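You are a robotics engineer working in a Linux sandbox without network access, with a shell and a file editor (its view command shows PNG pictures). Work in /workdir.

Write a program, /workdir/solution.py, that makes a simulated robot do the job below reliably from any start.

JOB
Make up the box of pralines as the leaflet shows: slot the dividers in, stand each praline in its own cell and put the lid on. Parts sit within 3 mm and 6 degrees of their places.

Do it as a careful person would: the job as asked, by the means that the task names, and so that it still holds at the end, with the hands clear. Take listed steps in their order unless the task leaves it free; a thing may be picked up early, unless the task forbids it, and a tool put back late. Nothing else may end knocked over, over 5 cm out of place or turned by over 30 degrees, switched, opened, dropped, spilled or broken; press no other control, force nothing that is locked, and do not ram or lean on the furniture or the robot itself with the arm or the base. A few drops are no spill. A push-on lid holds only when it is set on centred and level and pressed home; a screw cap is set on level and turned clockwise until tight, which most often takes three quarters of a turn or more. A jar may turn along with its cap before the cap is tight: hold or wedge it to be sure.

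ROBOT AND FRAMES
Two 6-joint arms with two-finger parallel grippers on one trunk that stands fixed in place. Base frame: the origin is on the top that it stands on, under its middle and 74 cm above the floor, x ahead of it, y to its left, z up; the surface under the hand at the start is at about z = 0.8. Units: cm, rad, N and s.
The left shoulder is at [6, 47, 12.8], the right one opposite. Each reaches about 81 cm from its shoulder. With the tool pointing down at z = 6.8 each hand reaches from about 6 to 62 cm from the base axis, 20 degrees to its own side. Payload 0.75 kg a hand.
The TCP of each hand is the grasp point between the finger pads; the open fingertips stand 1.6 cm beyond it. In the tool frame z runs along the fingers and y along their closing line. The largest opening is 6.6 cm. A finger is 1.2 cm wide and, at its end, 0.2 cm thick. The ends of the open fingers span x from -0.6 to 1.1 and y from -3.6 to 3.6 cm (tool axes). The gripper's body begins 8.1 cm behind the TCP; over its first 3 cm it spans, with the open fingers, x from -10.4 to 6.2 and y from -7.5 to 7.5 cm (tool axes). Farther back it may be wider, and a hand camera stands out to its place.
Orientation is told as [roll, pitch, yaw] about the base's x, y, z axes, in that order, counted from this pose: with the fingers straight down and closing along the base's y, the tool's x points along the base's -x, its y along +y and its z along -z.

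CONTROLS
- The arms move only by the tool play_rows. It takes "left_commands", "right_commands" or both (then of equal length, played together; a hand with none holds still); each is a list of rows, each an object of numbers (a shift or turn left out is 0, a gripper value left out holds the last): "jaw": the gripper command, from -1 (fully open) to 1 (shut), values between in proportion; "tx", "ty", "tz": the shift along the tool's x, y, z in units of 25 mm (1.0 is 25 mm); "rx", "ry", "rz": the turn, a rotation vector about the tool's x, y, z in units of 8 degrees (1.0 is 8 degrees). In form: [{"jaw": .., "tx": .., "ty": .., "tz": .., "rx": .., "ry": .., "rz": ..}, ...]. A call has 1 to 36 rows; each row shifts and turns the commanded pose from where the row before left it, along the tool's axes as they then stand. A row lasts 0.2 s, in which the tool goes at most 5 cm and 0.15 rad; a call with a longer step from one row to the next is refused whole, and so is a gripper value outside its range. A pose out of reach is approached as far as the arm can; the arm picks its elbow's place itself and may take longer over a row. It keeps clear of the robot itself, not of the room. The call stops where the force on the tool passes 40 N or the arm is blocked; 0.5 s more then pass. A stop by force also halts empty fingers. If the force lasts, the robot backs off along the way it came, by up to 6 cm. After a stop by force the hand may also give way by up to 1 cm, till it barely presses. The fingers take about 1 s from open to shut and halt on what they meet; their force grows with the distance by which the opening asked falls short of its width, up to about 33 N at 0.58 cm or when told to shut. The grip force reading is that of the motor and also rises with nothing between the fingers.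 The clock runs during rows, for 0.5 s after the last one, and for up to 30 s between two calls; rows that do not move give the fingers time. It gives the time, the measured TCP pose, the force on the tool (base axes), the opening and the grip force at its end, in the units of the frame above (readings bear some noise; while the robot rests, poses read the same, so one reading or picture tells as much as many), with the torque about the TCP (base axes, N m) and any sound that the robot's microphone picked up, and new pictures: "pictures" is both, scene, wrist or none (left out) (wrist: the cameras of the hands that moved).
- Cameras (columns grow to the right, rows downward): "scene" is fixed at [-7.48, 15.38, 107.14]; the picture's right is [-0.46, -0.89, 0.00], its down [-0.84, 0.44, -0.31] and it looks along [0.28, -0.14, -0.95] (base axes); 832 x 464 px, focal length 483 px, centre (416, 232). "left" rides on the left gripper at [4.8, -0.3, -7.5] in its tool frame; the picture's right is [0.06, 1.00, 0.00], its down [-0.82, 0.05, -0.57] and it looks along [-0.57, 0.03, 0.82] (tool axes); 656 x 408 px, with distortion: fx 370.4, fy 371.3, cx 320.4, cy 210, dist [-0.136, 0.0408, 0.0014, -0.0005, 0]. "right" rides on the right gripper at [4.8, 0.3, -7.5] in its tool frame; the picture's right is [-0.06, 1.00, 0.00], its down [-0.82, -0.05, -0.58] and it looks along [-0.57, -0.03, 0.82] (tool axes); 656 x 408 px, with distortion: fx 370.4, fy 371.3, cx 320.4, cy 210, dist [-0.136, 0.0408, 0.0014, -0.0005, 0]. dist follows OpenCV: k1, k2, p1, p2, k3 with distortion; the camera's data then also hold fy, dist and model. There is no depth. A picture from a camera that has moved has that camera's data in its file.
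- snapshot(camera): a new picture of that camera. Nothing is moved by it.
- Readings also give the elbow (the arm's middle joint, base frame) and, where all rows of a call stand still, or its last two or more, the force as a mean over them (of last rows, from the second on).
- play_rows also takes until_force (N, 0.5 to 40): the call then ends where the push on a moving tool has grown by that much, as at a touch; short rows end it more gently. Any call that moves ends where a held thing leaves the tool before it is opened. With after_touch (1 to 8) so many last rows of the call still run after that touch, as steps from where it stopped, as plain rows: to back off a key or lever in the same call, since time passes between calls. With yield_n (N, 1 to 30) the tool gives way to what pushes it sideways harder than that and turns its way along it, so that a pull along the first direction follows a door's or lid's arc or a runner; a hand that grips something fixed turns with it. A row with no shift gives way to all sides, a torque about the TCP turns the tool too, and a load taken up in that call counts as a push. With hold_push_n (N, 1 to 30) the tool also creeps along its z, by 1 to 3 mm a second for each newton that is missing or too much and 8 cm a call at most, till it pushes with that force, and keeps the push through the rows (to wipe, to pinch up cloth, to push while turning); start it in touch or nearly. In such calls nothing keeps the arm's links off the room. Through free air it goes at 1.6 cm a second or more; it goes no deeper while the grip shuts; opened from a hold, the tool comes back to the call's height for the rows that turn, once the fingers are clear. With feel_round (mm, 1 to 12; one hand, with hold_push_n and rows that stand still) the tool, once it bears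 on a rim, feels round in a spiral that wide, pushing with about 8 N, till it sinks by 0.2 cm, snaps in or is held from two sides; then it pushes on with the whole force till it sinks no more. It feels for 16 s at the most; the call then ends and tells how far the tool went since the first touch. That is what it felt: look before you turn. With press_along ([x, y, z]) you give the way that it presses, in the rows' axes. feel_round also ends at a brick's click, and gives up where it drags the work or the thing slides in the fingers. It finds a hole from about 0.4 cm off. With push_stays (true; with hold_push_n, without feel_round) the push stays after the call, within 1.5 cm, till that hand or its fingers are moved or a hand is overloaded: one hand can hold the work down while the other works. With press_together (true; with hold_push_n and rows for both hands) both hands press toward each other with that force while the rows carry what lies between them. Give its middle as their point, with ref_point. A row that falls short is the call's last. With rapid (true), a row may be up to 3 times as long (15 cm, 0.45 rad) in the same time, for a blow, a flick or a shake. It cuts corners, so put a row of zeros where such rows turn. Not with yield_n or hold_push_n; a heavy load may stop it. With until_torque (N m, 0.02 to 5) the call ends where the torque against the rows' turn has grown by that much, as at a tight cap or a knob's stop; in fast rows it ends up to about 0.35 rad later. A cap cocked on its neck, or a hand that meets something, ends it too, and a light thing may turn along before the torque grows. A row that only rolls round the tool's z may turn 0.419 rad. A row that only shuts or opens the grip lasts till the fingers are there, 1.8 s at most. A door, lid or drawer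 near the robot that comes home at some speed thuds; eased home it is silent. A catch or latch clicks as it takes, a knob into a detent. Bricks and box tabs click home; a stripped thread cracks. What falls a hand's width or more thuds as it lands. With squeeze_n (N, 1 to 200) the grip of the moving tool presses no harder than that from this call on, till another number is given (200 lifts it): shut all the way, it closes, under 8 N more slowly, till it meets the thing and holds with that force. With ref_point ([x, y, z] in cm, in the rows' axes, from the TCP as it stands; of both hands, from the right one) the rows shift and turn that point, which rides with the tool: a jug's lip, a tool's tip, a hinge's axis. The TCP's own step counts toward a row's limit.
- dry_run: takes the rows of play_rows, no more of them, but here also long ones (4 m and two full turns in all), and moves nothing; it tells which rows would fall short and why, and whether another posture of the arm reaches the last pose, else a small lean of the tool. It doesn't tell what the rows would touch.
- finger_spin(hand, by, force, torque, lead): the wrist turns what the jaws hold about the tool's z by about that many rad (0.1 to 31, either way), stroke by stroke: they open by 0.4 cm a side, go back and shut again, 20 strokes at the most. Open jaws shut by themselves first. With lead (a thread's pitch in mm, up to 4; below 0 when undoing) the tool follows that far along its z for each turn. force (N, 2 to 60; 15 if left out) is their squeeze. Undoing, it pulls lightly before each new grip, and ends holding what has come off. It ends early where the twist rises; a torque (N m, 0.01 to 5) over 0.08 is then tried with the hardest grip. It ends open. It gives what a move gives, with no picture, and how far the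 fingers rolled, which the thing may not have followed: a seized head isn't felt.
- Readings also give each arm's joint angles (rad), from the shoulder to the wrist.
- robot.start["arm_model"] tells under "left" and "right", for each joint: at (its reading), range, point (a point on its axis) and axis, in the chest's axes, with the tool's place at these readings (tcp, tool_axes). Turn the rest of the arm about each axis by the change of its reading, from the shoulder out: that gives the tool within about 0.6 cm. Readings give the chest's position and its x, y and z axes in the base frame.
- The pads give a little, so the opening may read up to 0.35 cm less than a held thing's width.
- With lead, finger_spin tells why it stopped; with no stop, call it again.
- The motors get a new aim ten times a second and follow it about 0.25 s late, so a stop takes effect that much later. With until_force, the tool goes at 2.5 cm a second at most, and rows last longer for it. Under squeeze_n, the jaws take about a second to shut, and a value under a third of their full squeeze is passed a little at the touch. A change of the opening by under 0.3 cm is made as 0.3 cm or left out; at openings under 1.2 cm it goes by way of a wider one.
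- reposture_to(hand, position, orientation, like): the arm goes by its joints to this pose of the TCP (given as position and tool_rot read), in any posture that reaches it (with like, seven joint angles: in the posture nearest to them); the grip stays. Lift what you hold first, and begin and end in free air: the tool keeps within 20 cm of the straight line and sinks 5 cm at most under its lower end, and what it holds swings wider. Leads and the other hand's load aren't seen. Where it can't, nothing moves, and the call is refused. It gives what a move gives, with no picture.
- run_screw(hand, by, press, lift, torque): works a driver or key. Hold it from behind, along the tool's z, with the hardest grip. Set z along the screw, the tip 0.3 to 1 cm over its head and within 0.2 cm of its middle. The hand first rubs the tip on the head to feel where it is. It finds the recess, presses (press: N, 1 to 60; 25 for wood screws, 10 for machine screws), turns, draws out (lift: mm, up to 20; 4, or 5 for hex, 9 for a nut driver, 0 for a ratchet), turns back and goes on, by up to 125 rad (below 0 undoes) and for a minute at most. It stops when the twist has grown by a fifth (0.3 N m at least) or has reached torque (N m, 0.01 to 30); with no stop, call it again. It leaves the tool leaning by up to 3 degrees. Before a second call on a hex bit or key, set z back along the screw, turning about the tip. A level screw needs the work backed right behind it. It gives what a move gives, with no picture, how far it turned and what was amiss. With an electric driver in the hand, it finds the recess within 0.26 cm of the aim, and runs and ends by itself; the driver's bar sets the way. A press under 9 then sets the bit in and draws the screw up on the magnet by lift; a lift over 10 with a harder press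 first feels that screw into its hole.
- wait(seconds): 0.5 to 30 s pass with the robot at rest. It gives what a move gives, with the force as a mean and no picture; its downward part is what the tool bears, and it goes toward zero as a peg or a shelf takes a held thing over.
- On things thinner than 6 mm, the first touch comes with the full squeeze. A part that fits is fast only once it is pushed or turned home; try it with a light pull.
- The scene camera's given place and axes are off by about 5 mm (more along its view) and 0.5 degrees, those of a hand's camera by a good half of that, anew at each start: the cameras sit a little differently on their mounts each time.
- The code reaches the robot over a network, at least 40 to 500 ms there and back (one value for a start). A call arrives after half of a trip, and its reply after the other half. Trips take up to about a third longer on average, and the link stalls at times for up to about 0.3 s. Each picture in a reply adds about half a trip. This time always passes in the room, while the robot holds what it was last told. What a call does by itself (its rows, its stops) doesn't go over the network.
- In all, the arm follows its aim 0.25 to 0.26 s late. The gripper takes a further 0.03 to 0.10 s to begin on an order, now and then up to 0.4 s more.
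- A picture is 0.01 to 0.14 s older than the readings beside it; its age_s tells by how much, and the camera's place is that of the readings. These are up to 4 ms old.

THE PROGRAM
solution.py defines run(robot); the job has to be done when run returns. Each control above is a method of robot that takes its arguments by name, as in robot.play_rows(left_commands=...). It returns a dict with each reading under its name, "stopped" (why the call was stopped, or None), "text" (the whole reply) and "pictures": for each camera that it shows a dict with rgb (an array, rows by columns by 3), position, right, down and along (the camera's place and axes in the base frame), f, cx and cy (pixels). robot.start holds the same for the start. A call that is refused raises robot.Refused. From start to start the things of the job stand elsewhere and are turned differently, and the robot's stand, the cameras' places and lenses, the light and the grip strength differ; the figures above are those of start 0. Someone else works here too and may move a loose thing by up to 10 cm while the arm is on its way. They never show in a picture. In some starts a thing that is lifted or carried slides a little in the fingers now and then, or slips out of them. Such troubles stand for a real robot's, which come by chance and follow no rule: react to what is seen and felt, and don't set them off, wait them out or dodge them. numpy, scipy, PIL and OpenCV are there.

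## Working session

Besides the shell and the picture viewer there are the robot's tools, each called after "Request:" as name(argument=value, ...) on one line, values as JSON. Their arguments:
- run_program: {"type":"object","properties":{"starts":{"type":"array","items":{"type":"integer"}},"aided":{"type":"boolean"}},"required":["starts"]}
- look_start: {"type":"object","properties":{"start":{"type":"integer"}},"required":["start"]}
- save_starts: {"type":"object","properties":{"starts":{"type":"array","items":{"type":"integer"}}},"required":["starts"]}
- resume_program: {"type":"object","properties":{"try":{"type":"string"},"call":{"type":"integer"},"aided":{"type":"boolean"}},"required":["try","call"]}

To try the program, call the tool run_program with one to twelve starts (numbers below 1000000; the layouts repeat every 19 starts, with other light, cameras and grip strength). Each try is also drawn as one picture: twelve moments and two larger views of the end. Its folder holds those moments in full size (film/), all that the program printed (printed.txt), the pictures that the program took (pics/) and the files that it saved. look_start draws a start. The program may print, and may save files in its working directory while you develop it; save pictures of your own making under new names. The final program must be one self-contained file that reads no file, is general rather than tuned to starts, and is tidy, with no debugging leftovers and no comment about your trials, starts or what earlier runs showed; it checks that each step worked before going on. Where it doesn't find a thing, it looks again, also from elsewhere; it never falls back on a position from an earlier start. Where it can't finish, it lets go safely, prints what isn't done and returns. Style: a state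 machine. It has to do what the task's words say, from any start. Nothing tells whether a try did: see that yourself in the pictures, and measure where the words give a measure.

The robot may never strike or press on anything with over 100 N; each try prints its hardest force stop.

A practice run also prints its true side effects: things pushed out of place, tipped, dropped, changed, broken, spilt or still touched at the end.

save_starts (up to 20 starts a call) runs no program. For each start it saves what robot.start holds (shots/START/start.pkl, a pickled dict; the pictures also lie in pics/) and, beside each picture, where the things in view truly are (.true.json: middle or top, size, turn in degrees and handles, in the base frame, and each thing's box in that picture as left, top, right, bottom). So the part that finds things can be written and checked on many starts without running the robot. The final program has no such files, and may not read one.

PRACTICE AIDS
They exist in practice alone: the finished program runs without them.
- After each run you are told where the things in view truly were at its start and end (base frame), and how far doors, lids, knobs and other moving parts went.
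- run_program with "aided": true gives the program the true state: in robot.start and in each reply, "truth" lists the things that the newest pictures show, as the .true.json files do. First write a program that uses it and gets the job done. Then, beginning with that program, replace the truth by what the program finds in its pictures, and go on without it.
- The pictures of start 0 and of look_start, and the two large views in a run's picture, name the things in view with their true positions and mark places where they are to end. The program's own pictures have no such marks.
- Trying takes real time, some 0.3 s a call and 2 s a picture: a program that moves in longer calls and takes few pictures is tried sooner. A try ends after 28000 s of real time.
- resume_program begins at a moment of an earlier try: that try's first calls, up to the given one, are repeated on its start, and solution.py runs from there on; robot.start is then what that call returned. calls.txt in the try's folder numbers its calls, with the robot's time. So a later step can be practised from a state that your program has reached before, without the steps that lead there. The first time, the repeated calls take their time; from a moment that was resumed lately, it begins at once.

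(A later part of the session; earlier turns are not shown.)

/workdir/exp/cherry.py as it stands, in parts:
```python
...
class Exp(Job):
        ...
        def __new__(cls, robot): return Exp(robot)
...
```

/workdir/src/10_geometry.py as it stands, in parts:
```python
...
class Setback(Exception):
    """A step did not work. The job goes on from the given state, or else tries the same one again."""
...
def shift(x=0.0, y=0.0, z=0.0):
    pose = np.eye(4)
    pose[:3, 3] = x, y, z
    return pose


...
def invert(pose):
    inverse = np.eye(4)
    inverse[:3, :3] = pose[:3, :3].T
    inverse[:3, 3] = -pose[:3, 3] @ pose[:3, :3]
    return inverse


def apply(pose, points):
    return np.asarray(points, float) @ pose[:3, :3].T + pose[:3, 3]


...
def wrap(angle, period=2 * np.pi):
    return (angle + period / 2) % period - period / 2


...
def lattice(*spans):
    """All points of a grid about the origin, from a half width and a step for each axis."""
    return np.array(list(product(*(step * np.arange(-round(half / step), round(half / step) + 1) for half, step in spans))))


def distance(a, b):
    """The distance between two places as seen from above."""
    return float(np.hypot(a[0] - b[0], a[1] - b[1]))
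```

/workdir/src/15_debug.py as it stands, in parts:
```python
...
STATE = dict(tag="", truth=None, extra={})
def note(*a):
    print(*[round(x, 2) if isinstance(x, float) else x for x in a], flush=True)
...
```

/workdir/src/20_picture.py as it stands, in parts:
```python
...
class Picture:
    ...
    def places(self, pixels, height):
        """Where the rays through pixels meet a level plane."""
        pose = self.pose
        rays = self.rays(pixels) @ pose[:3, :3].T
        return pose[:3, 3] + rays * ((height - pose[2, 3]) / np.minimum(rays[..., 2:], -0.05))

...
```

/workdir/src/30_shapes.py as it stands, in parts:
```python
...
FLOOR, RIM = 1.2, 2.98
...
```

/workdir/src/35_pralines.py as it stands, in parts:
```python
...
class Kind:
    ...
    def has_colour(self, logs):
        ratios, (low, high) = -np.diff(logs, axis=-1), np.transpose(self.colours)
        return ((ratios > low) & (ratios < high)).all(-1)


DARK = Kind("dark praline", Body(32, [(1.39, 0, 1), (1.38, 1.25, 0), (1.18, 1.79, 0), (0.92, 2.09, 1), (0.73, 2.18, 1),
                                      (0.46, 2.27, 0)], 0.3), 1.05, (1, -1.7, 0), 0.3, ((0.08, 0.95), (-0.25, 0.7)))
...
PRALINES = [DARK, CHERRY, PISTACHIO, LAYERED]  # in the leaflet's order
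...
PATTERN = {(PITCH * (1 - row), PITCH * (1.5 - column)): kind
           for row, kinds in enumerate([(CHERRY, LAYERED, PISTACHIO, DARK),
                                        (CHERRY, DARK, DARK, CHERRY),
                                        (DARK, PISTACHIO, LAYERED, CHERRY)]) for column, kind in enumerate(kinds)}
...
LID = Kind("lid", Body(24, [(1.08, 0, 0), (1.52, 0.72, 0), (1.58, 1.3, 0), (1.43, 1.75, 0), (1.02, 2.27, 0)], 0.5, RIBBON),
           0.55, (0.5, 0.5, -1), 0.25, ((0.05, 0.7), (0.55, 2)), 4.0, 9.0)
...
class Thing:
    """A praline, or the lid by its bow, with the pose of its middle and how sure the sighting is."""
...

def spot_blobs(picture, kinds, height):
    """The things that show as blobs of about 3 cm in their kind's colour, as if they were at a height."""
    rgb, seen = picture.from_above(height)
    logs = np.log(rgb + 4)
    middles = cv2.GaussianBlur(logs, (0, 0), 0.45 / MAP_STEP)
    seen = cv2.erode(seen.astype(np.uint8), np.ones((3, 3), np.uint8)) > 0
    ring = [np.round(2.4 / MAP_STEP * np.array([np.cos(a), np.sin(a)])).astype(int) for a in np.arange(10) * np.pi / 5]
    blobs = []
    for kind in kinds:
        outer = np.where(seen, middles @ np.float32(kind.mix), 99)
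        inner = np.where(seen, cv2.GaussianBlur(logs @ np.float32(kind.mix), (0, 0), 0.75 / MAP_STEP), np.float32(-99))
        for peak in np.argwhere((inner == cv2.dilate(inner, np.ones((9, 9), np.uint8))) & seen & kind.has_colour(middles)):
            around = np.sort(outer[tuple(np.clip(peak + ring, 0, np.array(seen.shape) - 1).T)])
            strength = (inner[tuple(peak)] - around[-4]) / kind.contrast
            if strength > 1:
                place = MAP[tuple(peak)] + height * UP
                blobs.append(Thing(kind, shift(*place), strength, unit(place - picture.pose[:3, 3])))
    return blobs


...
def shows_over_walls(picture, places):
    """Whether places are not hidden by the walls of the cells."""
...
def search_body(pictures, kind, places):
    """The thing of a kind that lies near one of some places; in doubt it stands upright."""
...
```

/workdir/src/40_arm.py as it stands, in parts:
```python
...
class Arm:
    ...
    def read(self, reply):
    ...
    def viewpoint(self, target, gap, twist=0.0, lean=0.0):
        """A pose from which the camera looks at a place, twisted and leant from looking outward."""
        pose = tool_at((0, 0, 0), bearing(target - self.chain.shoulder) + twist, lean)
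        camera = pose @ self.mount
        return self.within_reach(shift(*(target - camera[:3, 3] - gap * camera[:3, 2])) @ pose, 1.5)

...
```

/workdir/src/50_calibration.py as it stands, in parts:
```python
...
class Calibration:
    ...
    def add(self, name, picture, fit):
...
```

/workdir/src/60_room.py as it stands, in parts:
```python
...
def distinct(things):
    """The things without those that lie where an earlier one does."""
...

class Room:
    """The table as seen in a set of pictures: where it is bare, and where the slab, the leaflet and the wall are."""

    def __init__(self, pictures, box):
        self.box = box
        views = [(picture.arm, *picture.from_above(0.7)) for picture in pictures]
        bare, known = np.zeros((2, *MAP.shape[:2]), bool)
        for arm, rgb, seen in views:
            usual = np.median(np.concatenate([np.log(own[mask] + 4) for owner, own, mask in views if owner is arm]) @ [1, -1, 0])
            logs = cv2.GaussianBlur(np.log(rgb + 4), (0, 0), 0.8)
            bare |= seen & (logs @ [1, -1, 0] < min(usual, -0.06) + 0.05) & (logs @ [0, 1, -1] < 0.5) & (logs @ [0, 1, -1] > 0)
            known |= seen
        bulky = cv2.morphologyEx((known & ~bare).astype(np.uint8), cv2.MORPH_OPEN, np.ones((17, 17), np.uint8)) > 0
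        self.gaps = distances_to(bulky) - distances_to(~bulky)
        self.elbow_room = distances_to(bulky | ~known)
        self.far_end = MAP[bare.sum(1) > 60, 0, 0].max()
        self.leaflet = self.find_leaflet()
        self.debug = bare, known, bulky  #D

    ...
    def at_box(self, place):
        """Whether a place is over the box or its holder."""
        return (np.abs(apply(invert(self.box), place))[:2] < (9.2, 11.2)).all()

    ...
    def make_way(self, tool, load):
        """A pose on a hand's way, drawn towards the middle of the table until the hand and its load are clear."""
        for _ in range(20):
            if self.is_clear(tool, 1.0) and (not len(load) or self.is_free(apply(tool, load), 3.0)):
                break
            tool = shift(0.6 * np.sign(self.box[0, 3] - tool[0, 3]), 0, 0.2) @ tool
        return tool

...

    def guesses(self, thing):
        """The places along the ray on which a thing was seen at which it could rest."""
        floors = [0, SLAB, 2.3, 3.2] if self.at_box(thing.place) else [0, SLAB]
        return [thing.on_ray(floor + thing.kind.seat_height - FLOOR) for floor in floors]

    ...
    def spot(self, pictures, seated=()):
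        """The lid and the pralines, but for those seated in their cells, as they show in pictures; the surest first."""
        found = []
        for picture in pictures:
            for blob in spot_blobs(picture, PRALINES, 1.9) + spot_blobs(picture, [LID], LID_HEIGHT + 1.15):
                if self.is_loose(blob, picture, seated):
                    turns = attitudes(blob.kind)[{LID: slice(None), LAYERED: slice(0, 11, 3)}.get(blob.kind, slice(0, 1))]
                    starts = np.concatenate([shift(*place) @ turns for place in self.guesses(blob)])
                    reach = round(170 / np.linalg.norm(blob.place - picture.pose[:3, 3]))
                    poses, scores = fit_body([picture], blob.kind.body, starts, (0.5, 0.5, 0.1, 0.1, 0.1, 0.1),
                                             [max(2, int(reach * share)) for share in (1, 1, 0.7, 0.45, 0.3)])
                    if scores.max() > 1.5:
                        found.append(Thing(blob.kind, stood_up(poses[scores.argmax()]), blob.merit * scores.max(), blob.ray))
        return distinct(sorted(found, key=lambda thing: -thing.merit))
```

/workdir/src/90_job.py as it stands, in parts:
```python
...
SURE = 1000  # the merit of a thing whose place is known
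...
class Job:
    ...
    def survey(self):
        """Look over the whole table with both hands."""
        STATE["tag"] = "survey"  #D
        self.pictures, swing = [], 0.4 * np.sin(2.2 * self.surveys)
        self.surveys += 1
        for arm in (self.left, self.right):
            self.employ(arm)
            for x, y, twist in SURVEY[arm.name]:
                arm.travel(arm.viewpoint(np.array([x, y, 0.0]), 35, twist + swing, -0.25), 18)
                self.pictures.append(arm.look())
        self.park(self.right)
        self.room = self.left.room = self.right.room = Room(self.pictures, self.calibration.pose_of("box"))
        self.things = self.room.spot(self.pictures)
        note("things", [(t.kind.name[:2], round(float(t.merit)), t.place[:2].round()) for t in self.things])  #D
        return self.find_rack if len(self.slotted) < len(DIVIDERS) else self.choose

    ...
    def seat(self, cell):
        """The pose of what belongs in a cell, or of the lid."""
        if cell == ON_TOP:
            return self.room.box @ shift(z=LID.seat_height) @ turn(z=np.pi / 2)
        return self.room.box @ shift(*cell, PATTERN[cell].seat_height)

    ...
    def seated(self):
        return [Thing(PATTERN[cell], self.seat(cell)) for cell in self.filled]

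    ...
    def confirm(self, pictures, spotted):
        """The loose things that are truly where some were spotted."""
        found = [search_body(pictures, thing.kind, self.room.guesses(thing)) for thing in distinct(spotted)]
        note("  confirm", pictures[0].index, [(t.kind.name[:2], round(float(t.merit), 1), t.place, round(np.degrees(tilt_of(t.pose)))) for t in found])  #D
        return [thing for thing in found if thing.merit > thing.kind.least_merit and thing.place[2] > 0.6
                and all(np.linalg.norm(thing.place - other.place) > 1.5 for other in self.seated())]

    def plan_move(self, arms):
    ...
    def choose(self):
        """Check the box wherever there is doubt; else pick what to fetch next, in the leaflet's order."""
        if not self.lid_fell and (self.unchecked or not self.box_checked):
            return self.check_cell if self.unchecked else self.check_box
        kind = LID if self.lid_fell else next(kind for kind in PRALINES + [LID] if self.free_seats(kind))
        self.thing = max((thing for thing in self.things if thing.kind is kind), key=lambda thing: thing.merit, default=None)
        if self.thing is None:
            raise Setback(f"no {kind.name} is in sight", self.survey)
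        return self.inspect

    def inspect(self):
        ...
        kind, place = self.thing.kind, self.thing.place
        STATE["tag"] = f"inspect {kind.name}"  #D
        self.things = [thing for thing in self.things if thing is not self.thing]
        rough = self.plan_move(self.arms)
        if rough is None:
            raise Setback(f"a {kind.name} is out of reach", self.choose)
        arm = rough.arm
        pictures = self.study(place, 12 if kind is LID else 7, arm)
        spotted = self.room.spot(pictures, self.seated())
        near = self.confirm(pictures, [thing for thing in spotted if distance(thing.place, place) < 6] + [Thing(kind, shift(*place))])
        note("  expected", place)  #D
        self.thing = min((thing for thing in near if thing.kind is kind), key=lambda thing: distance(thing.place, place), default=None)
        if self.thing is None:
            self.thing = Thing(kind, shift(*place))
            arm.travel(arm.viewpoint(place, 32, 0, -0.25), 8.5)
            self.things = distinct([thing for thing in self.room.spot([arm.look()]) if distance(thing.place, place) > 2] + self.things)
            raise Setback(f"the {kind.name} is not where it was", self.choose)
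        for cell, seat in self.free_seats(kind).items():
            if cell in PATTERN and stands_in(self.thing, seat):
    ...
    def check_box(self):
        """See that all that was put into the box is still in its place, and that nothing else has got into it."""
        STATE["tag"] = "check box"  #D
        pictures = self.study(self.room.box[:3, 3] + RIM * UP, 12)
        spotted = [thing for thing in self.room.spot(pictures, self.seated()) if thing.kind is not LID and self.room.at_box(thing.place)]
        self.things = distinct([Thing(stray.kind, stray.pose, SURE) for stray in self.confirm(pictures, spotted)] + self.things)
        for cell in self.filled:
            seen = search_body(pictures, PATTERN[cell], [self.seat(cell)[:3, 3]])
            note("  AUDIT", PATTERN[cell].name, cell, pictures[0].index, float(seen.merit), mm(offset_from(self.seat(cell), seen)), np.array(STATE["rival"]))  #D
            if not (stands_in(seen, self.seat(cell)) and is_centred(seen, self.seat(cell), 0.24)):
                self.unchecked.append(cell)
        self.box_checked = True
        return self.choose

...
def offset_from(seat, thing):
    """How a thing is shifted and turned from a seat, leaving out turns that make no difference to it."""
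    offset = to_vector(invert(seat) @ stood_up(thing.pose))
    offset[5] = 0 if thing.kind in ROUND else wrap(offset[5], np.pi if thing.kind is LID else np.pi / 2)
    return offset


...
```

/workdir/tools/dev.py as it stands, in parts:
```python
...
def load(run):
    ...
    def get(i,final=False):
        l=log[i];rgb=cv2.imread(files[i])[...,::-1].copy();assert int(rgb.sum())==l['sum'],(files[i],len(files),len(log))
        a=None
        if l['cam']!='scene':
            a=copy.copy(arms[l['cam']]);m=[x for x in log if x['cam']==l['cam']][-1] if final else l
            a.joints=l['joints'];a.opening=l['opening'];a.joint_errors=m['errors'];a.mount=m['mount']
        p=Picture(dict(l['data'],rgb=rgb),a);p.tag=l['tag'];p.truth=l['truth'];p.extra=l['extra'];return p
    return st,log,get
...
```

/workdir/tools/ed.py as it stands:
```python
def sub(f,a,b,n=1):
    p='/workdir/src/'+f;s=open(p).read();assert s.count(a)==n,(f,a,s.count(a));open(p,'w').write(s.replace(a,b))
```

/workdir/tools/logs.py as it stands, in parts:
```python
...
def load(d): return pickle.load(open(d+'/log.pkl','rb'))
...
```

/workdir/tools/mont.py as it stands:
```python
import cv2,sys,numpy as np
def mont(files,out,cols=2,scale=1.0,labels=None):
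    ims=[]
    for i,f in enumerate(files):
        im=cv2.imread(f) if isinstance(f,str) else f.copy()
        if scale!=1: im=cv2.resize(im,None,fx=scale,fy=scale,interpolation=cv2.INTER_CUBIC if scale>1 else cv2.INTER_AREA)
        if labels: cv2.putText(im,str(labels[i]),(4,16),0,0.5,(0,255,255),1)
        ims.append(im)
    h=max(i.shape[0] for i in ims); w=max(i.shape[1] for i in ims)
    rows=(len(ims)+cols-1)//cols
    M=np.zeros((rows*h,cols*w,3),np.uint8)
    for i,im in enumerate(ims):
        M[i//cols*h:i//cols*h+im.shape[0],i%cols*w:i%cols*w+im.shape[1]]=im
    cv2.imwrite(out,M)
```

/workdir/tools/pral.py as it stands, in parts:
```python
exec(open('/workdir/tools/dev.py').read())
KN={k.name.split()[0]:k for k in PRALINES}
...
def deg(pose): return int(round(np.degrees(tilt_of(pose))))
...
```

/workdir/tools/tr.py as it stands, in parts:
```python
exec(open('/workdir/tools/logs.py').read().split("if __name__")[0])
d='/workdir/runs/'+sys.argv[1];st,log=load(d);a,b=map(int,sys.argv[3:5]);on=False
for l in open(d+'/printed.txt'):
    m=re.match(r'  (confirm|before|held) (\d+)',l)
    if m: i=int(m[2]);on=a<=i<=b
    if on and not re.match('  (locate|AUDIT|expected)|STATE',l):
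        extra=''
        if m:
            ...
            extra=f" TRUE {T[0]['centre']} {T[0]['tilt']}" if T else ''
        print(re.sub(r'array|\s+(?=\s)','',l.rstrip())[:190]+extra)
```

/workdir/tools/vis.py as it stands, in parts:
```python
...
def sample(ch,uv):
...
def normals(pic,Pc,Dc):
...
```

View /workdir/v/a.png

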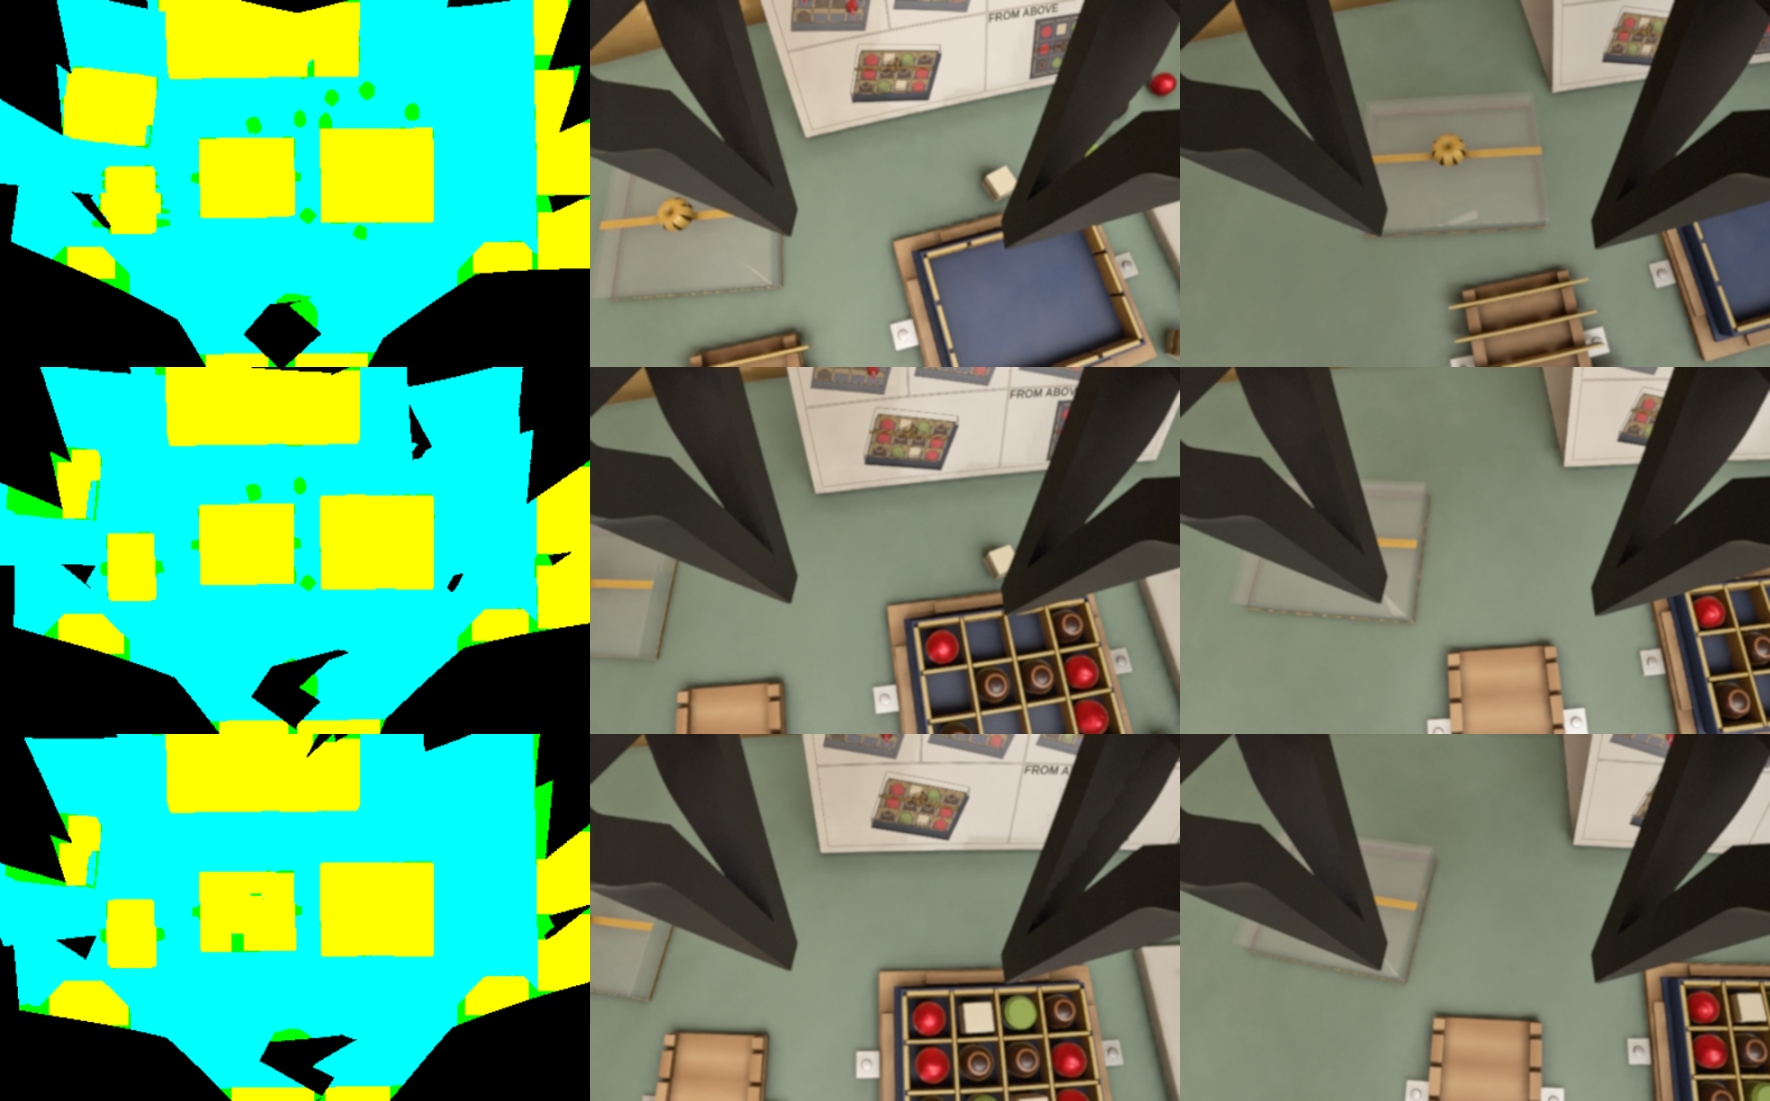

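```bash
cd /workdir && python - <<'EOF'
exec(open('/workdir/tools/pral.py').read())
st,log,get=load('022_start140')
print([(i,t['centre'][1]) for i,l in enumerate(log[:200]) for t in l['truth'] or [] if 'lid' in t['name']])
EOF
python tools/tr.py 022_start140 cherry 105 215 | cut -c1-230 | grep -v "things\|approach" | head -70
```

```text
[(67, 39.9), (69, 39.9), (70, 39.9), (71, 39.9), (74, 39.9), (96, 39.9), (97, 39.9), (99, 39.9), (175, 52.4), (185, 52.4), (186, 52.4), (187, 52.4), (188, 52.4), (191, 52.4), (196, 52.4)]
 before 107 4.98 [ 0.41 0.31 -0.07 0. 0. 0. ] TRUE [21.6, -9.6, 2.7] 0
 grip 2.59 3.5
 held 108 3.08 2.59 [ 0.13 0.13 -0.61 0. 0. 0. ] TRUE [26.9, 4.1, 5.8] 1
 down 0.1 [-0.98 -0.79 -2.13] [-5.7, -14.4, 0.9]
 CELL cherry praline (-4.0, -6.0) 111 4.61 [-1.51 -1.44 -0.23 0. 0. 0. ] [4.61 4.62 1.3 ]
 centre left 0.7 2.43 1.8
 CELL cherry praline (-4.0, -6.0) 115 4.84 [0.43 1.54 0.64 0. 0. 0. ] [4.84 4.76 1.07]
 confirm 116 [('ch', 4.7, ([ 37.47, -22.58, 2.47]), 0)] TRUE [36.9, -23.0, 2.7] 0
 plan right 0.59 (0.0, -6.0) [31.17 4.52 2.45] open 4.8 [0.] [([ 1.16, -8.93, 7.38]), ([ -2.81, -8.55, -18.17])]
 before 119 4.32 [ 0.37 0.28 0.06 -0. 0. -0. ] TRUE [36.9, -23.0, 2.7] 0
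 grip 2.65 1.9
 held 120 3.12 2.65 [-0.15 -0.16 1.34 0. -0. 0. ] TRUE [30.7, 3.8, 5.3] 0
 down 0.2 [-0.73 -0.41 -1.01] [1.2, 3.1, 4.2]
 CELL cherry praline (0.0, -6.0) 123 4.99 [-0.67 -0.74 0.26 0. 0. 0. ] [4.99 5.02 0.81]
 confirm 124 [('ch', 4.0, ([ 45.18, -26.52, 1.19]), 0)] TRUE [44.6, -27.0, 1.3] 0
 plan right 5.3 None [12.5 1.5 1.25] open 4.81 [0.] [([ 0. , -0. , 0.48]), ([ 0. , -0. , 7.59])]
 before 127 3.43 [ 0.19 0.36 -0.1 0. -0. 0. ] TRUE [44.6, -27.0, 1.3] 0
 grip 2.65 3.2
 held 128 1.92 2.65 [-0.06 0.37 -2.1 -0. 0. -0. ] TRUE [12.3, 1.3, 4.3] 1
 down 0.1 [-1.1 -0.4 -0.91] [-1.0, -5.1, 2.0]
 confirm 129 [('ch', 3.6, ([12.36, 1.11, 1.01]), 0)] TRUE [12.2, 1.0, 1.3] 0
 plan left 0.01 (4.0, 6.0) [35. 16.58 2.45] open 4.8 [0.] [([-0. , -0. , -6.37]), ([-0. , -0. , 2.18])]
 before 132 2.7 [ 0.41 -0.13 -0.28 -0. -0. 0. ] TRUE [12.2, 1.0, 1.3] 0
 grip 2.67 2.5
 TEST DROP cherry praline 0.5 [23.72 6.84 7.96]
Setback: the cherry praline slipped out of the fingers
 confirm 144 [('la', 2.9, ([32.16, 18.62, 4.95]), 0), ('la', 2.3, ([39.27, 12.78, 2.41]), 11), ('la', 1.2, ([22.94, 13.38, 3.92]), 0)] TRUE [27.0, 4.0, 2.5] 0
 confirm 147 [('ch', 3.7, ([14.94, 7.88, 1.01]), 0)] TRUE [14.8, 7.7, 1.3] 0
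 plan left 0.0 (4.0, 6.0) [35.09 16.52 2.45] open 4.81 [0.] [([ 0. , -0. , 2.98]), ([ 0. , -0. , 2.13])]
 before 150 3.1 [ 0.53 -1.48 0.12 0. -0.01 0. ] TRUE [14.8, 7.7, 1.3] 0
 grip 2.59 2.5
 TEST DROP cherry praline 1.0 [34.53 15.59 7.93]
Setback: the cherry praline slipped out of the fingers
 confirm 162 [('ch', 2.8, ([35.56, 17.21, 2.76]), 76)] TRUE [35.5, 16.6, 2.7] 79
 confirm 165 [('ch', 3.8, ([35.61, 17.23, 2.76]), 76)] TRUE [35.5, 16.6, 2.7] 79
 plan left 55.33 None [44. 60. 1.32] open 4.81 [4.34] [([-33.38, -13.48, -68.01]), ([-6.66, 35.38, 10.66])]
 before 168 3.05 [ 0.22 0.18 -0.15 0. 0. -0. ] TRUE [35.5, 16.6, 2.7] 79
 grip 2.46 2.9
 held 169 1.45 2.46 [ 0.17 -0.04 -6.23 -0. 0. -0. ] TRUE [45.0, 59.0, 4.7] 37
 down 0.1 [ 0.5 -1.7 8.23] [-4.7, -3.2, 26.1]
 confirm 170 [('la', 3.8, ([32.17, 18.57, 4.87]), 0)] TRUE [27.0, 4.1, 2.5] 0
 CELL dark praline (4.0, -6.0) 175 5.74 [0.92 1.38 2.32 0. 0. 0. ] [5.74 6.58 2.9 ]
 confirm 176 [('ch', -0.9, ([43.85, 59.19, 0.77]), 93)] TRUE [45.7, 59.6, 4.4] 0
Setback: the cherry praline is not where it was
 confirm 180 [('ch', 4.0, ([ 49.89, -16.44, 1.07]), 0)] TRUE [49.4, -17.0, 1.3] 0
 plan right 5.46 None [17. -4.5 1.25] open 4.8 [0.] [([ 0. , 0. , 55.24]), ([ 0. , 0. , 14.43])]
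 before 183 3.66 [-0.54 0.79 -0.24 0. -0. 0. ] TRUE [49.4, -17.0, 1.3] 0
 grip 2.7 2.3
 held 184 2.12 2.7 [ 0.21 0.95 -2.61 0. -0. 0. ] TRUE [16.8, -4.7, 4.4] 1
 down 0.1 [-0.18 -0.17 0.16] [0.9, 0.7, 5.0]
 confirm 185 [('ch', 3.9, ([17.05, -4.76, 0.99]), 0)] TRUE [16.7, -5.0, 1.3] 0
 plan left 0.0 (4.0, 6.0) [35.09 16.52 2.45] open 4.81 [0.01] [([-0. , 0. , 3.78]), ([-0. , 0. , 2.13])]
 before 188 3.49 [ 0.05 -0.31 -0.25 -0. -0. 0. ] TRUE [16.7, -5.0, 1.3] 0
 grip 2.57 7.5
 held 189 2.88 2.62 [ 0.04 -0.03 0.7 -0. -0. 0. ] TRUE [34.9, 15.7, 5.7] 1
 down 0.4 [-0.5 -0.08 -0.82] [-2.4, 3.7, 1.2]
 CELL cherry praline (4.0, 6.0) 192 4.73 [-0.51 0.18 -0.05 0. 0. 0. ] [4.73 4.77 1.76]
Setback: no cherry praline is in sight
Setback: no cherry praline is in sight
Setback: no cherry praline is in sight
```

```bash
cd /workdir && python - <<'EOF'
s=open('tools/dev.py').read()
s=s.replace("p.extra=l['extra'];return p","p.extra=l['extra'];p.index=i\n        if 'anchor' in l: p.box,p.correction=l['anchor']\n        return p")
open('tools/dev.py','w').write(s)
EOF
cat > t71.py <<'EOF'
exec(open('/workdir/tools/pral.py').read())
def floor_share(box,cell,pictures):
    floor = apply(box, lattice((1.5, 0.25), (1.5, 0.25), (0, 1)) + [*cell, FLOOR]);blue=[]
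    for picture in pictures:
        pixels = picture.pixels(floor[shows_over_walls(picture, floor)])
        pixels = pixels[sample(picture.clear, pixels) > 0.5]
        blue += list(sample(picture.rgb[..., 2] - picture.rgb[..., 0], pixels) > 0)
    return np.mean(blue),len(blue)
E=[];F=[]
for d in sorted(glob.glob('runs/02[12]_*')):
    run=d[5:];st,log,get=load(run);L=int(run.split('start')[1])%19;bc=np.array({1:(21,0),6:(21,0),17:(31,-5),5:(31,-5),0:(31,5),4:(26,5)}.get(L,(31,10)))
    I=[i for i,l in enumerate(log) if l['tag'] in('check box','box views')]
    for k in range(0,len(I),3):
        P=[get(i) for i in I[k:k+3]];T=[t for p in P for t in p.truth if 'praline' in t['name']];e=[];f=[]
        for cell in PATTERN:
            full=any(np.abs(np.array(t['centre'][:2])-bc-cell).max()<2 for t in T);s,n=floor_share(P[0].box,cell,P)
            (f if full else e).append((round(float(s),2),n))
        print(run,I[k],'empty',sorted(e)[:3],'full',sorted(f)[-3:])
EOF
python t71.py
```

```text
021_start117 149 empty [(0.83, 245), (0.86, 295), (0.88, 356)] full [(0.0, 263), (0.04, 360), (0.07, 403)]
021_start117 152 empty [(0.89, 300), (0.9, 268), (0.9, 357)] full [(0.0, 234), (0.04, 379), (0.07, 394)]
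021_start120 152 empty [(0.88, 341), (0.88, 356), (0.88, 393)] full [(0.02, 302), (0.07, 407), (0.08, 421)]
021_start120 155 empty [(0.72, 399), (0.73, 366), (0.74, 356)] full [(0.0, 274), (0.05, 405), (0.05, 421)]
021_start125 176 empty [(0.83, 254), (0.84, 305), (0.9, 328)] full [(0.0, 268), (0.06, 377), (0.06, 403)]
021_start125 179 empty [(0.82, 268), (0.84, 288), (0.85, 312)] full [(0.0, 224), (0.03, 366), (0.05, 394)]
022_start134 176 empty [(0.04, 389)] full [(0.08, 401), (0.09, 420), (0.11, 418)]
022_start134 199 empty [(0.04, 366)] full [(0.1, 399), (0.11, 414), (0.13, 421)]
022_start136 168 empty [(0.06, 359)] full [(0.05, 312), (0.05, 381), (0.08, 392)]
022_start139 107 empty [(0.81, 421), (0.82, 399), (0.85, 368)] full [(0.03, 299), (0.06, 394), (0.15, 356)]
022_start140 144 empty [(0.86, 340), (0.87, 371), (0.89, 285)] full [(0.01, 253), (0.02, 365), (0.11, 420)]
022_start140 162 empty [(0.87, 340), (0.89, 285), (0.92, 395)] full [(0.02, 365), (0.11, 420), (0.22, 372)]
022_start140 170 empty [(0.87, 340), (0.87, 368), (0.89, 285)] full [(0.01, 247), (0.01, 365), (0.11, 419)]
022_start140 270 empty [(0.01, 340)] full [(0.09, 398), (0.1, 385), (0.11, 420)]
022_start144 80 empty [(0.93, 268), (0.93, 308), (0.94, 312)] full [(0.05, 314), (0.14, 332)]
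022_start144 110 empty [(0.84, 267), (0.88, 256), (0.88, 371)] full [(0.03, 307), (0.09, 285), (0.14, 420)]
022_start151 106 empty [(0.89, 208), (0.89, 321), (0.92, 268)] full [(0.01, 192), (0.02, 328), (0.1, 300)]
```

```bash
cd /workdir && cat > t72.py <<'EOF'
exec(open('/workdir/tools/pral.py').read())
import re
from numpy import array
K2={k.name[:2]:k for k in PRALINES+[LID]}
def colour_share(pictures,kind,place):
    pts=place+lattice((0.6,0.3),(0.6,0.3),(0,1))
    return np.mean([kind.has_colour(np.log(cv2.remap(p.rgb,p.pixels(pts[None]).astype(np.float32),None,cv2.INTER_LINEAR)+4)) for p in pictures])
R={}
for d in sorted(glob.glob('runs/022_*')):
    st,log,get=load(d[5:])
    for l in open(d+'/printed.txt'):
        m=re.match(r'  confirm (\d+) (.*)',l)
        if not m: continue
        i=int(m[1]);P=[get(j) for j in range(i,i+3)];T=[t for p in P for t in p.truth]
        for n,merit,place,tilt in eval(m[2]):
            if merit<.7*K2[n].least_merit: continue
            true=any((t['name'][:2]==n or (n=='li' and 'lid' in t['name'])) and distance(np.array(t['centre']),place)<2 for t in T)
            R.setdefault((n,true),[]).append((round(float(colour_share(P,K2[n],place)),2),merit,tilt,d[-3:],i))
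for k,v in sorted(R.items()): print(k,len(v),sorted(v)[:5] if k[1] else sorted(v)[-7:])
EOF
python t72.py
```

```text
('ch', True) 20 [(0.97, 2.8, 76, '140', 162), (0.97, 3.9, 0, '140', 185), (1.0, 3.0, 0, '136', 124), (1.0, 3.6, 0, '140', 129), (1.0, 3.7, 0, '140', 147)]
('da', False) 3 [(0.37, 2.1, 98, '139', 107), (0.45, 3.3, 142, '144', 80), (0.67, 2.1, 74, '134', 194)]
('da', True) 34 [(0.72, 2.2, 52, '151', 106), (0.87, 3.7, 109, '139', 107), (0.88, 9.7, 0, '144', 95), (0.89, 8.6, 0, '151', 83), (0.89, 9.6, 0, '139', 63)]
('la', False) 18 [(0.41, 2.2, 0, '144', 110), (0.43, 2.4, 18, '140', 276), (0.59, 2.4, 0, '151', 106), (0.6, 2.9, 72, '136', 98), (0.61, 2.8, 0, '134', 194), (0.99, 10.6, 0, '134', 160), (1.0, 9.9, 0, '140', 250)]
('la', True) 5 [(0.97, 10.2, 0, '140', 104), (1.0, 9.5, 0, '134', 168), (1.0, 10.0, 0, '136', 148), (1.0, 10.9, 0, '136', 160), (1.0, 11.0, 0, '140', 262)]
('li', False) 5 [(0.47, 2.9, 0, '140', 276), (1.0, 12.7, 10, '134', 194), (1.0, 13.5, 0, '136', 171), (1.0, 14.7, 0, '134', 179), (1.0, 15.0, 0, '134', 202)]
('pi', False) 1 [(1.0, 9.1, 0, '134', 152)]
('pi', True) 9 [(1.0, 6.3, 180, '134', 142), (1.0, 6.8, 90, '134', 147), (1.0, 7.6, 0, '140', 242), (1.0, 8.2, 0, '140', 86), (1.0, 8.4, 0, '140', 234)]
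```

```bash
cd /workdir && python - <<'EOF'
import sys;sys.path.insert(0,'tools')
from ed import sub
f='90_job.py'
sub(f,'''        found = [search_body(pictures, thing.kind, self.room.guesses(thing)) for thing in distinct(spotted)]
''','''        found = [search_body(pictures, thing.kind, self.room.guesses(thing)) for thing in spotted]
''')
sub(f,'''        return [thing for thing in found if thing.merit > thing.kind.least_merit and thing.place[2] > 0.6
                and all(np.linalg.norm(thing.place - other.place) > 1.5 for other in self.seated())]
''','''        return surest([thing for thing in found if thing.merit * thing.colour_share(pictures) > thing.kind.least_merit
                       and thing.place[2] > 0.6 and all(np.linalg.norm(thing.place - other.place) > 1.5 for other in self.seated())])
''')
sub(f,'''        spotted = self.room.spot(pictures, self.seated())
        near = self.confirm(pictures, [thing for thing in spotted if distance(thing.place, place) < 6] + [Thing(kind, shift(*place))])
''','''        spotted = [thing for thing in self.room.spot(pictures, self.seated()) if thing.kind is kind or not self.room.at_box(thing.place)]
        near = [thing for thing in spotted if distance(thing.place, place) < 6]
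        if not any(thing.kind is kind and distance(thing.place, place) < 0.8 for thing in near):
            near.append(Thing(kind, shift(*place)))
        near = self.confirm(pictures, near)
''')
sub(f,'''        self.things = distinct([Thing(stray.kind, stray.pose, SURE) for stray in self.confirm(pictures, spotted)] + self.things)
''','''        strays = [Thing(stray.kind, stray.pose, SURE) for stray in self.confirm(pictures, spotted)]
        strays += [Thing(self.thing.kind, self.seat(cell), SURE) for cell in PATTERN
                   if cell not in self.filled and not self.room.is_empty(cell, pictures)]
        self.things = distinct(strays + self.things)
''')
sub(f,'''        if self.thing is None:
            raise Setback(f"no {kind.name} is in sight", self.survey)
''','''        if self.thing is None:
            self.thing, self.box_checked = Thing(kind, np.eye(4)), kind is LID
            raise Setback(f"no {kind.name} is in sight", self.survey)
''')
sub(f,'''        """Look over the whole table with both hands."""''','''        """Look over the whole table with both hands, each time from somewhat different places."""''')
sub(f,"self.pictures, swing = [], 0.4 * np.sin(2.2 * self.surveys)","self.pictures, swing, aside = [], 0.4 * np.sin(2.2 * self.surveys), 9 * np.sin(1.3 * self.surveys) ** 3")
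sub(f,"arm.viewpoint(np.array([x, y, 0.0]), 35","arm.viewpoint(np.array([x, y + aside * arm.side, 0.0]), 35")
sub(f,'''        note("things",''','''        self.room.bow = next((thing.place for thing in self.things if thing.kind is LID), None)
        note("things",''')
f='60_room.py'
sub(f,'''class Room:''','''def surest(things):
    return distinct(sorted(things, key=lambda thing: -thing.merit))


class Room:''')
sub(f,"        return distinct(sorted(found, key=lambda thing: -thing.merit))","        return surest(found)")
sub(f,"        self.box = box\n","        self.box, self.bow = box, None\n")
sub(f,'''        """A pose on a hand's way, drawn towards the middle of the table until the hand and its load are clear."""
''','''        """A pose on a hand's way, raised over the lid and drawn to the table's middle until the hand and its load are clear."""
        if self.bow is not None and distance(tool[:3, 3], self.bow) < 14:
            tool = shift(z=max(0, 11 - tool[2, 3])) @ tool
''')
sub(f,'''    def guesses(self, thing):''','''    def is_empty(self, cell, pictures):
        """Whether the blue floor of a cell shows in most places that its walls do not hide."""
        floor, blue = apply(self.box, lattice((1.5, 0.25), (1.5, 0.25), (0, 1)) + [*cell, FLOOR]), [True]
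        for picture in pictures:
            pixels = picture.pixels(floor[shows_over_walls(picture, floor)])
            blue += list(sample(picture.rgb @ [-1, 0, 1], pixels[sample(picture.clear, pixels) > 0.5]) > 0)
        return np.mean(blue) > 0.5

    def guesses(self, thing):''')
f='35_pralines.py'
sub(f,'''

def spot_blobs(''','''
    def colour_share(self, pictures):
        """How much of its middle has the colour of its kind."""
        middle = self.place + lattice((0.6, 0.3), (0.6, 0.3), (0, 1))[None]
        colours = [cv2.remap(picture.rgb, picture.pixels(middle).astype(np.float32), None, cv2.INTER_LINEAR) for picture in pictures]
        return self.kind.has_colour(np.log(np.array(colours) + 4)).mean()


def spot_blobs(''')
EOF
cat > t73.py <<'EOF'
exec(open('/workdir/tools/pral.py').read())
for run,i,cell in (('022_start139',110,(0,2)),('022_start139',107,(0,2)),('022_start151',106,(0,2)),('022_start144',80,(0,-2)),('022_start144',110,(0,-2)),('022_start144',110,(4,-2))):
    st,log,get=load(run);P=[get(j) for j in range(i,i+3)];R=Room.__new__(Room);R.box=P[0].box
    t0=time.time();t=search_body(P,DARK,R.guesses(Thing(DARK,R.box@shift(*cell,2.4))))
    bc=(21,0) if '139' in run else (31,10)
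    tr=min([x for p in P for x in p.truth if 'dark' in x['name']],key=lambda x:distance(np.array(x['centre']),np.add(bc,cell)))
    print(run,i,round(t.merit,1),t.colour_share(P),deg(t.pose),apply(invert(R.box),t.place)+[*bc,0],tr['centre'],tr['tilt'],time.time()-t0)
EOF
python t73.py
```

```text
022_start139 110 4.4 0.88 110 [21.59  1.35  2.74] [21.7, 1.3, 2.6] 110 1.4624671936035156
022_start139 107 3.6 0.8533333333333334 109 [21.52  1.33  2.59] [21.7, 1.3, 2.6] 110 1.4229137897491455
022_start151 106 2.7 0.9733333333333334 112 [30.29 11.41  2.66] [30.3, 11.4, 2.6] 113 1.503108263015747
022_start144 80 4.3 0.92 112 [30.72  8.41  2.56] [30.8, 8.3, 2.5] 112 1.472621202468872
022_start144 110 3.6 0.9466666666666667 111 [30.7   8.49  2.66] [30.8, 8.3, 2.5] 112 1.4203689098358154
022_start144 110 2.7 0.9333333333333333 111 [34.27  8.22  2.62] [34.3, 8.0, 2.5] 111 1.490647792816162
```

```bash
cd /workdir && python - <<'EOF'
import sys;sys.path.insert(0,'tools')
from ed import sub
sub('90_job.py',"thing.colour_share(pictures) > thing.kind.least_merit\n","thing.colour_share(pictures) > 0.7 * thing.kind.least_merit\n")
EOF
cat tools/logs.py | head -40; cat > t74.py <<'EOF'
exec(open('/workdir/tools/pral.py').read())
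import re
MODE=sys.argv[1]
def colour_steps(picture, pixels, normals, reach, body):
    steps = np.arange(-reach - 2, reach + 2.1, dtype=np.float32)
    where = pixels.astype(np.float32)[:, None] + steps[:, None] * normals.astype(np.float32)[:, None]
    profile = np.concatenate([cv2.remap(picture.tones, part, None, cv2.INTER_LINEAR, borderMode=cv2.BORDER_REPLICATE)
                              for part in np.array_split(where, len(where) // 30000 + 1)])
    change = profile[:, 2:] - profile[:, :-2]
    if body.foil and reach < 6:
        change *= 0.07 * (profile[:, 2:] + profile[:, :-2])
        change[..., 0] *= np.interp(profile[:, 1:-1, 1] / profile[:, 1:-1, 0], (0.5, 0.65), (0.4, 4.5))
    elif MODE!='sqrt' and reach<6:
        change *= ((profile[:, 2:] + profile[:, :-2])/2/profile.mean(1,keepdims=True))**float(MODE)
    rise = np.sqrt(np.einsum("nsc,nsc->ns", change, change))
    before, peak, after = rise[:, :-2], rise[:, 1:-1], rise[:, 2:]
    clarity = (peak >= after) * (peak > before) * np.maximum(peak - 0.35 * body.faint, 0) / (peak + 0.7 * body.faint)
    best = np.arange(len(pixels)), (clarity * np.exp(-0.5 * (steps[2:-2] / reach) ** 2)).argmax(1)
    vertex = 0.5 * (before[best] - after[best]) / np.minimum(before[best] - 2 * peak[best] + after[best], -1e-6)
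    return steps[2:-2][best[1]] + np.clip(vertex, -0.5, 0.5), clarity[best]
def cell_cases(pat='02[2-9]_*'):
  for d in sorted(glob.glob('runs/'+pat)):
    st,log,get=load(d[5:])
    for l in open(d+'/printed.txt'):
        m=re.match(r'  CELL (\w+) praline \((.*?)\) (\d+)',l)
        if not m: continue
        i=int(m[3]);P=[get(j) for j in range(i-2,i+1)];T=[t for p in P for t in p.truth or []];cell=np.array(eval(m[2]))
        if not T: continue
        L=int(d.split('start')[1])%19;bc=np.array({1:(21,0),6:(21,0),17:(31,-5),5:(31,-5),0:(31,5),4:(26,5)}.get(L,(31,10)),float)
        dv=np.array([t['centre'][:2] for t in T if 'divider' in t['name']]);bc+=wrap(dv-bc,2).mean(0)
        c=[np.array(t['centre'][:2])-bc-cell for t in T if m[1] in t['name']];c=[x for x in c if np.abs(x).max()<1]
        if c: yield KN[m[1]],cell,P,c[0]
if __name__=='__main__':
  R={}
  for K,cell,P,true in cell_cases():
    seat=P[0].box@shift(*cell,K.seat_height);t=search_body(P,K,[seat[:3,3]]);o=offset_from(seat,t)
    R.setdefault((K.name[:4],P[0].arm.name),[]).append(np.r_[10*(o[:2]-true),10*o[2],t.merit,STATE['rival'][1]-STATE['rival'][0]])
  for k,v in sorted(R.items()): print(MODE,k,len(v),np.mean(v,0),np.std(v,0))
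EOF
export OMP_NUM_THREADS=1; python t74.py sqrt > o1 & python t74.py 1 > o2; wait; cat o1 o2
```

```text
import sys,glob,pickle,re,numpy as np
np.set_printoptions(suppress=True,linewidth=220,precision=1)
def load(d): return pickle.load(open(d+'/log.pkl','rb'))
def true_box(log,i):
    for l in log[i::-1]:
        L=[t for t in l['truth'] or [] if 'divider' in t['name'] and 1.9<t['centre'][2]<2.4]
        if len(L)==5: return np.mean([t['centre'] for t in L],0)
def nearest(log,i,kind,c,span=3):
    T=[t for m in log[i:i-span:-1] for t in m['truth'] or [] if t['name']==kind and np.hypot(*(np.array(t['centre'][:2])-c))<2]
    return T[0] if T else None
def arrs(l): return [np.array(x.replace(',',' ').split(),float) for x in re.findall(r'\[([^\]]*)\]',l)]
def cell_rows(d):
    st,log=load(d)
    for l in open(d+'/printed.txt'):
        m=re.match(r'  (CELL|AUDIT) (\w+ praline) \(([^)]*)\) (\d+) (\S+) ',l)
        if m:
            cell=np.array(m[3].split(','),float);i=int(m[4])+2*(m[1]=='AUDIT');b=true_box(log,i);c=None if b is None else b[:2]+cell
            t=None if b is None else nearest(log,i,m[2],c);a=arrs(l)
            peeks=[]
            if m[1]=='CELL' and b is not None:
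                for j in range(i-6,i-2):
                    if log[j]['tag'].startswith('peek'):
                        u=nearest(log,j,m[2],c,1);peeks.append((log[j]['tag'].split()[1],u and (10*(np.array(u['centre'])-np.r_[c,2.4])).round().astype(int).tolist(),u and u['tilt']))
            yield dict(run=d[-3:],what=m[1],kind=m[2][:4],cell=cell,i=i,merit=float(m[5]),est=a[0],rival=a[1],true=t and 10*(np.array(t['centre'][:2])-c),tilt=t and t['tilt'],yaw=t and t['yaw'],peeks=peeks,arm=log[i]['cam'][0])
if __name__=='__main__':
    R=[r for d in sorted(glob.glob('/workdir/runs/'+sys.argv[1])) for r in cell_rows(d)]
    for w in('CELL','AUDIT'):
      for k in('dark','cher','pist','laye'):
        G=[r for r in R if r['kind']==k and r['what']==w and r['true'] is not None and r['tilt']<3]
        if G:
            e=np.array([r['est'][:2]-r['true'] for r in G]);print(w,k,len(G),'merit',np.percentile([r['merit'] for r in G],[0,10,50,90]),'err sd',e.std(0),'mean',e.mean(0),'max',np.linalg.norm(e,axis=1).max().round(1),'z',np.percentile([r['est'][2] for r in G],[0,50,100]),'true off',np.percentile([np.hypot(*r['true']) for r in G],[50,75,90,100]))
    for r in R:
        if r['true'] is not None and (np.hypot(*r['true'])>2.4 or r['tilt']>3) or np.hypot(*r['est'][:2])>2 or r['merit']!=round(r['rival'][0],2) or (r['peeks'] and r['peeks'][0][0]=='around') or abs(r['est'][5])>3.4:
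            print(r['run'],r['what'],r['kind'],r['arm'],r['i'],r['cell'],'est',r['est'][[0,1,2,5]],'riv',r['rival'],'true',r['true'],r['tilt'],*[f"{a[0]}{b}{c}" for a,b,c in r['peeks']])
sqrt ('cher', 'left') 8 [-0.14 -0.54 -0.08  4.78 -0.01] [0.35 0.53 0.3  0.12 0.03]
sqrt ('cher', 'right') 8 [-0.1   0.11 -0.16  5.02 -0.  ] [0.26 0.49 0.32 0.21 0.04]
sqrt ('dark', 'left') 15 [-0.48  0.37  1.36  6.27  1.03] [0.36 0.42 0.62 0.48 0.25]
sqrt ('dark', 'right') 11 [-0.57 -0.8   1.94  6.47  0.82] [0.56 0.59 0.61 0.85 0.39]
sqrt ('laye', 'left') 3 [-0.64  0.32  2.87  9.53  0.84] [0.12 0.32 0.19 0.44 0.48]
sqrt ('laye', 'right') 1 [-0.82 -1.06  2.65  9.96  0.19] [0. 0. 0. 0. 0.]
sqrt ('pist', 'left') 2 [-0.36  0.78  2.77  8.94  0.  ] [0.15 0.16 0.3  0.11 0.01]
sqrt ('pist', 'right') 4 [-0.08 -0.62  2.    9.12  0.  ] [0.36 0.27 0.17 0.87 0.03]
1 ('cher', 'left') 8 [-0.14 -0.54 -0.08  4.78 -0.01] [0.35 0.53 0.3  0.12 0.03]
1 ('cher', 'right') 8 [-0.1   0.11 -0.16  5.02 -0.  ] [0.26 0.49 0.32 0.21 0.04]
1 ('dark', 'left') 15 [-0.45  0.28  0.9   6.89  0.87] [0.37 0.38 0.46 0.35 0.27]
1 ('dark', 'right') 11 [-0.49 -0.53  1.32  6.9   0.71] [0.53 0.61 0.73 0.68 0.3 ]
1 ('laye', 'left') 3 [-0.39  0.08  1.37  9.52  0.3 ] [0.12 0.27 0.23 0.39 0.07]
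1 ('laye', 'right') 1 [-0.72 -0.82  1.62 10.07  0.23] [0. 0. 0. 0. 0.]
1 ('pist', 'left') 2 [-0.21  0.57  1.8   9.16  0.04] [0.17 0.17 0.21 0.18 0.04]
1 ('pist', 'right') 4 [ 0.05 -0.37  1.38  9.32  0.05] [0.31 0.17 0.18 0.85 0.09]
```

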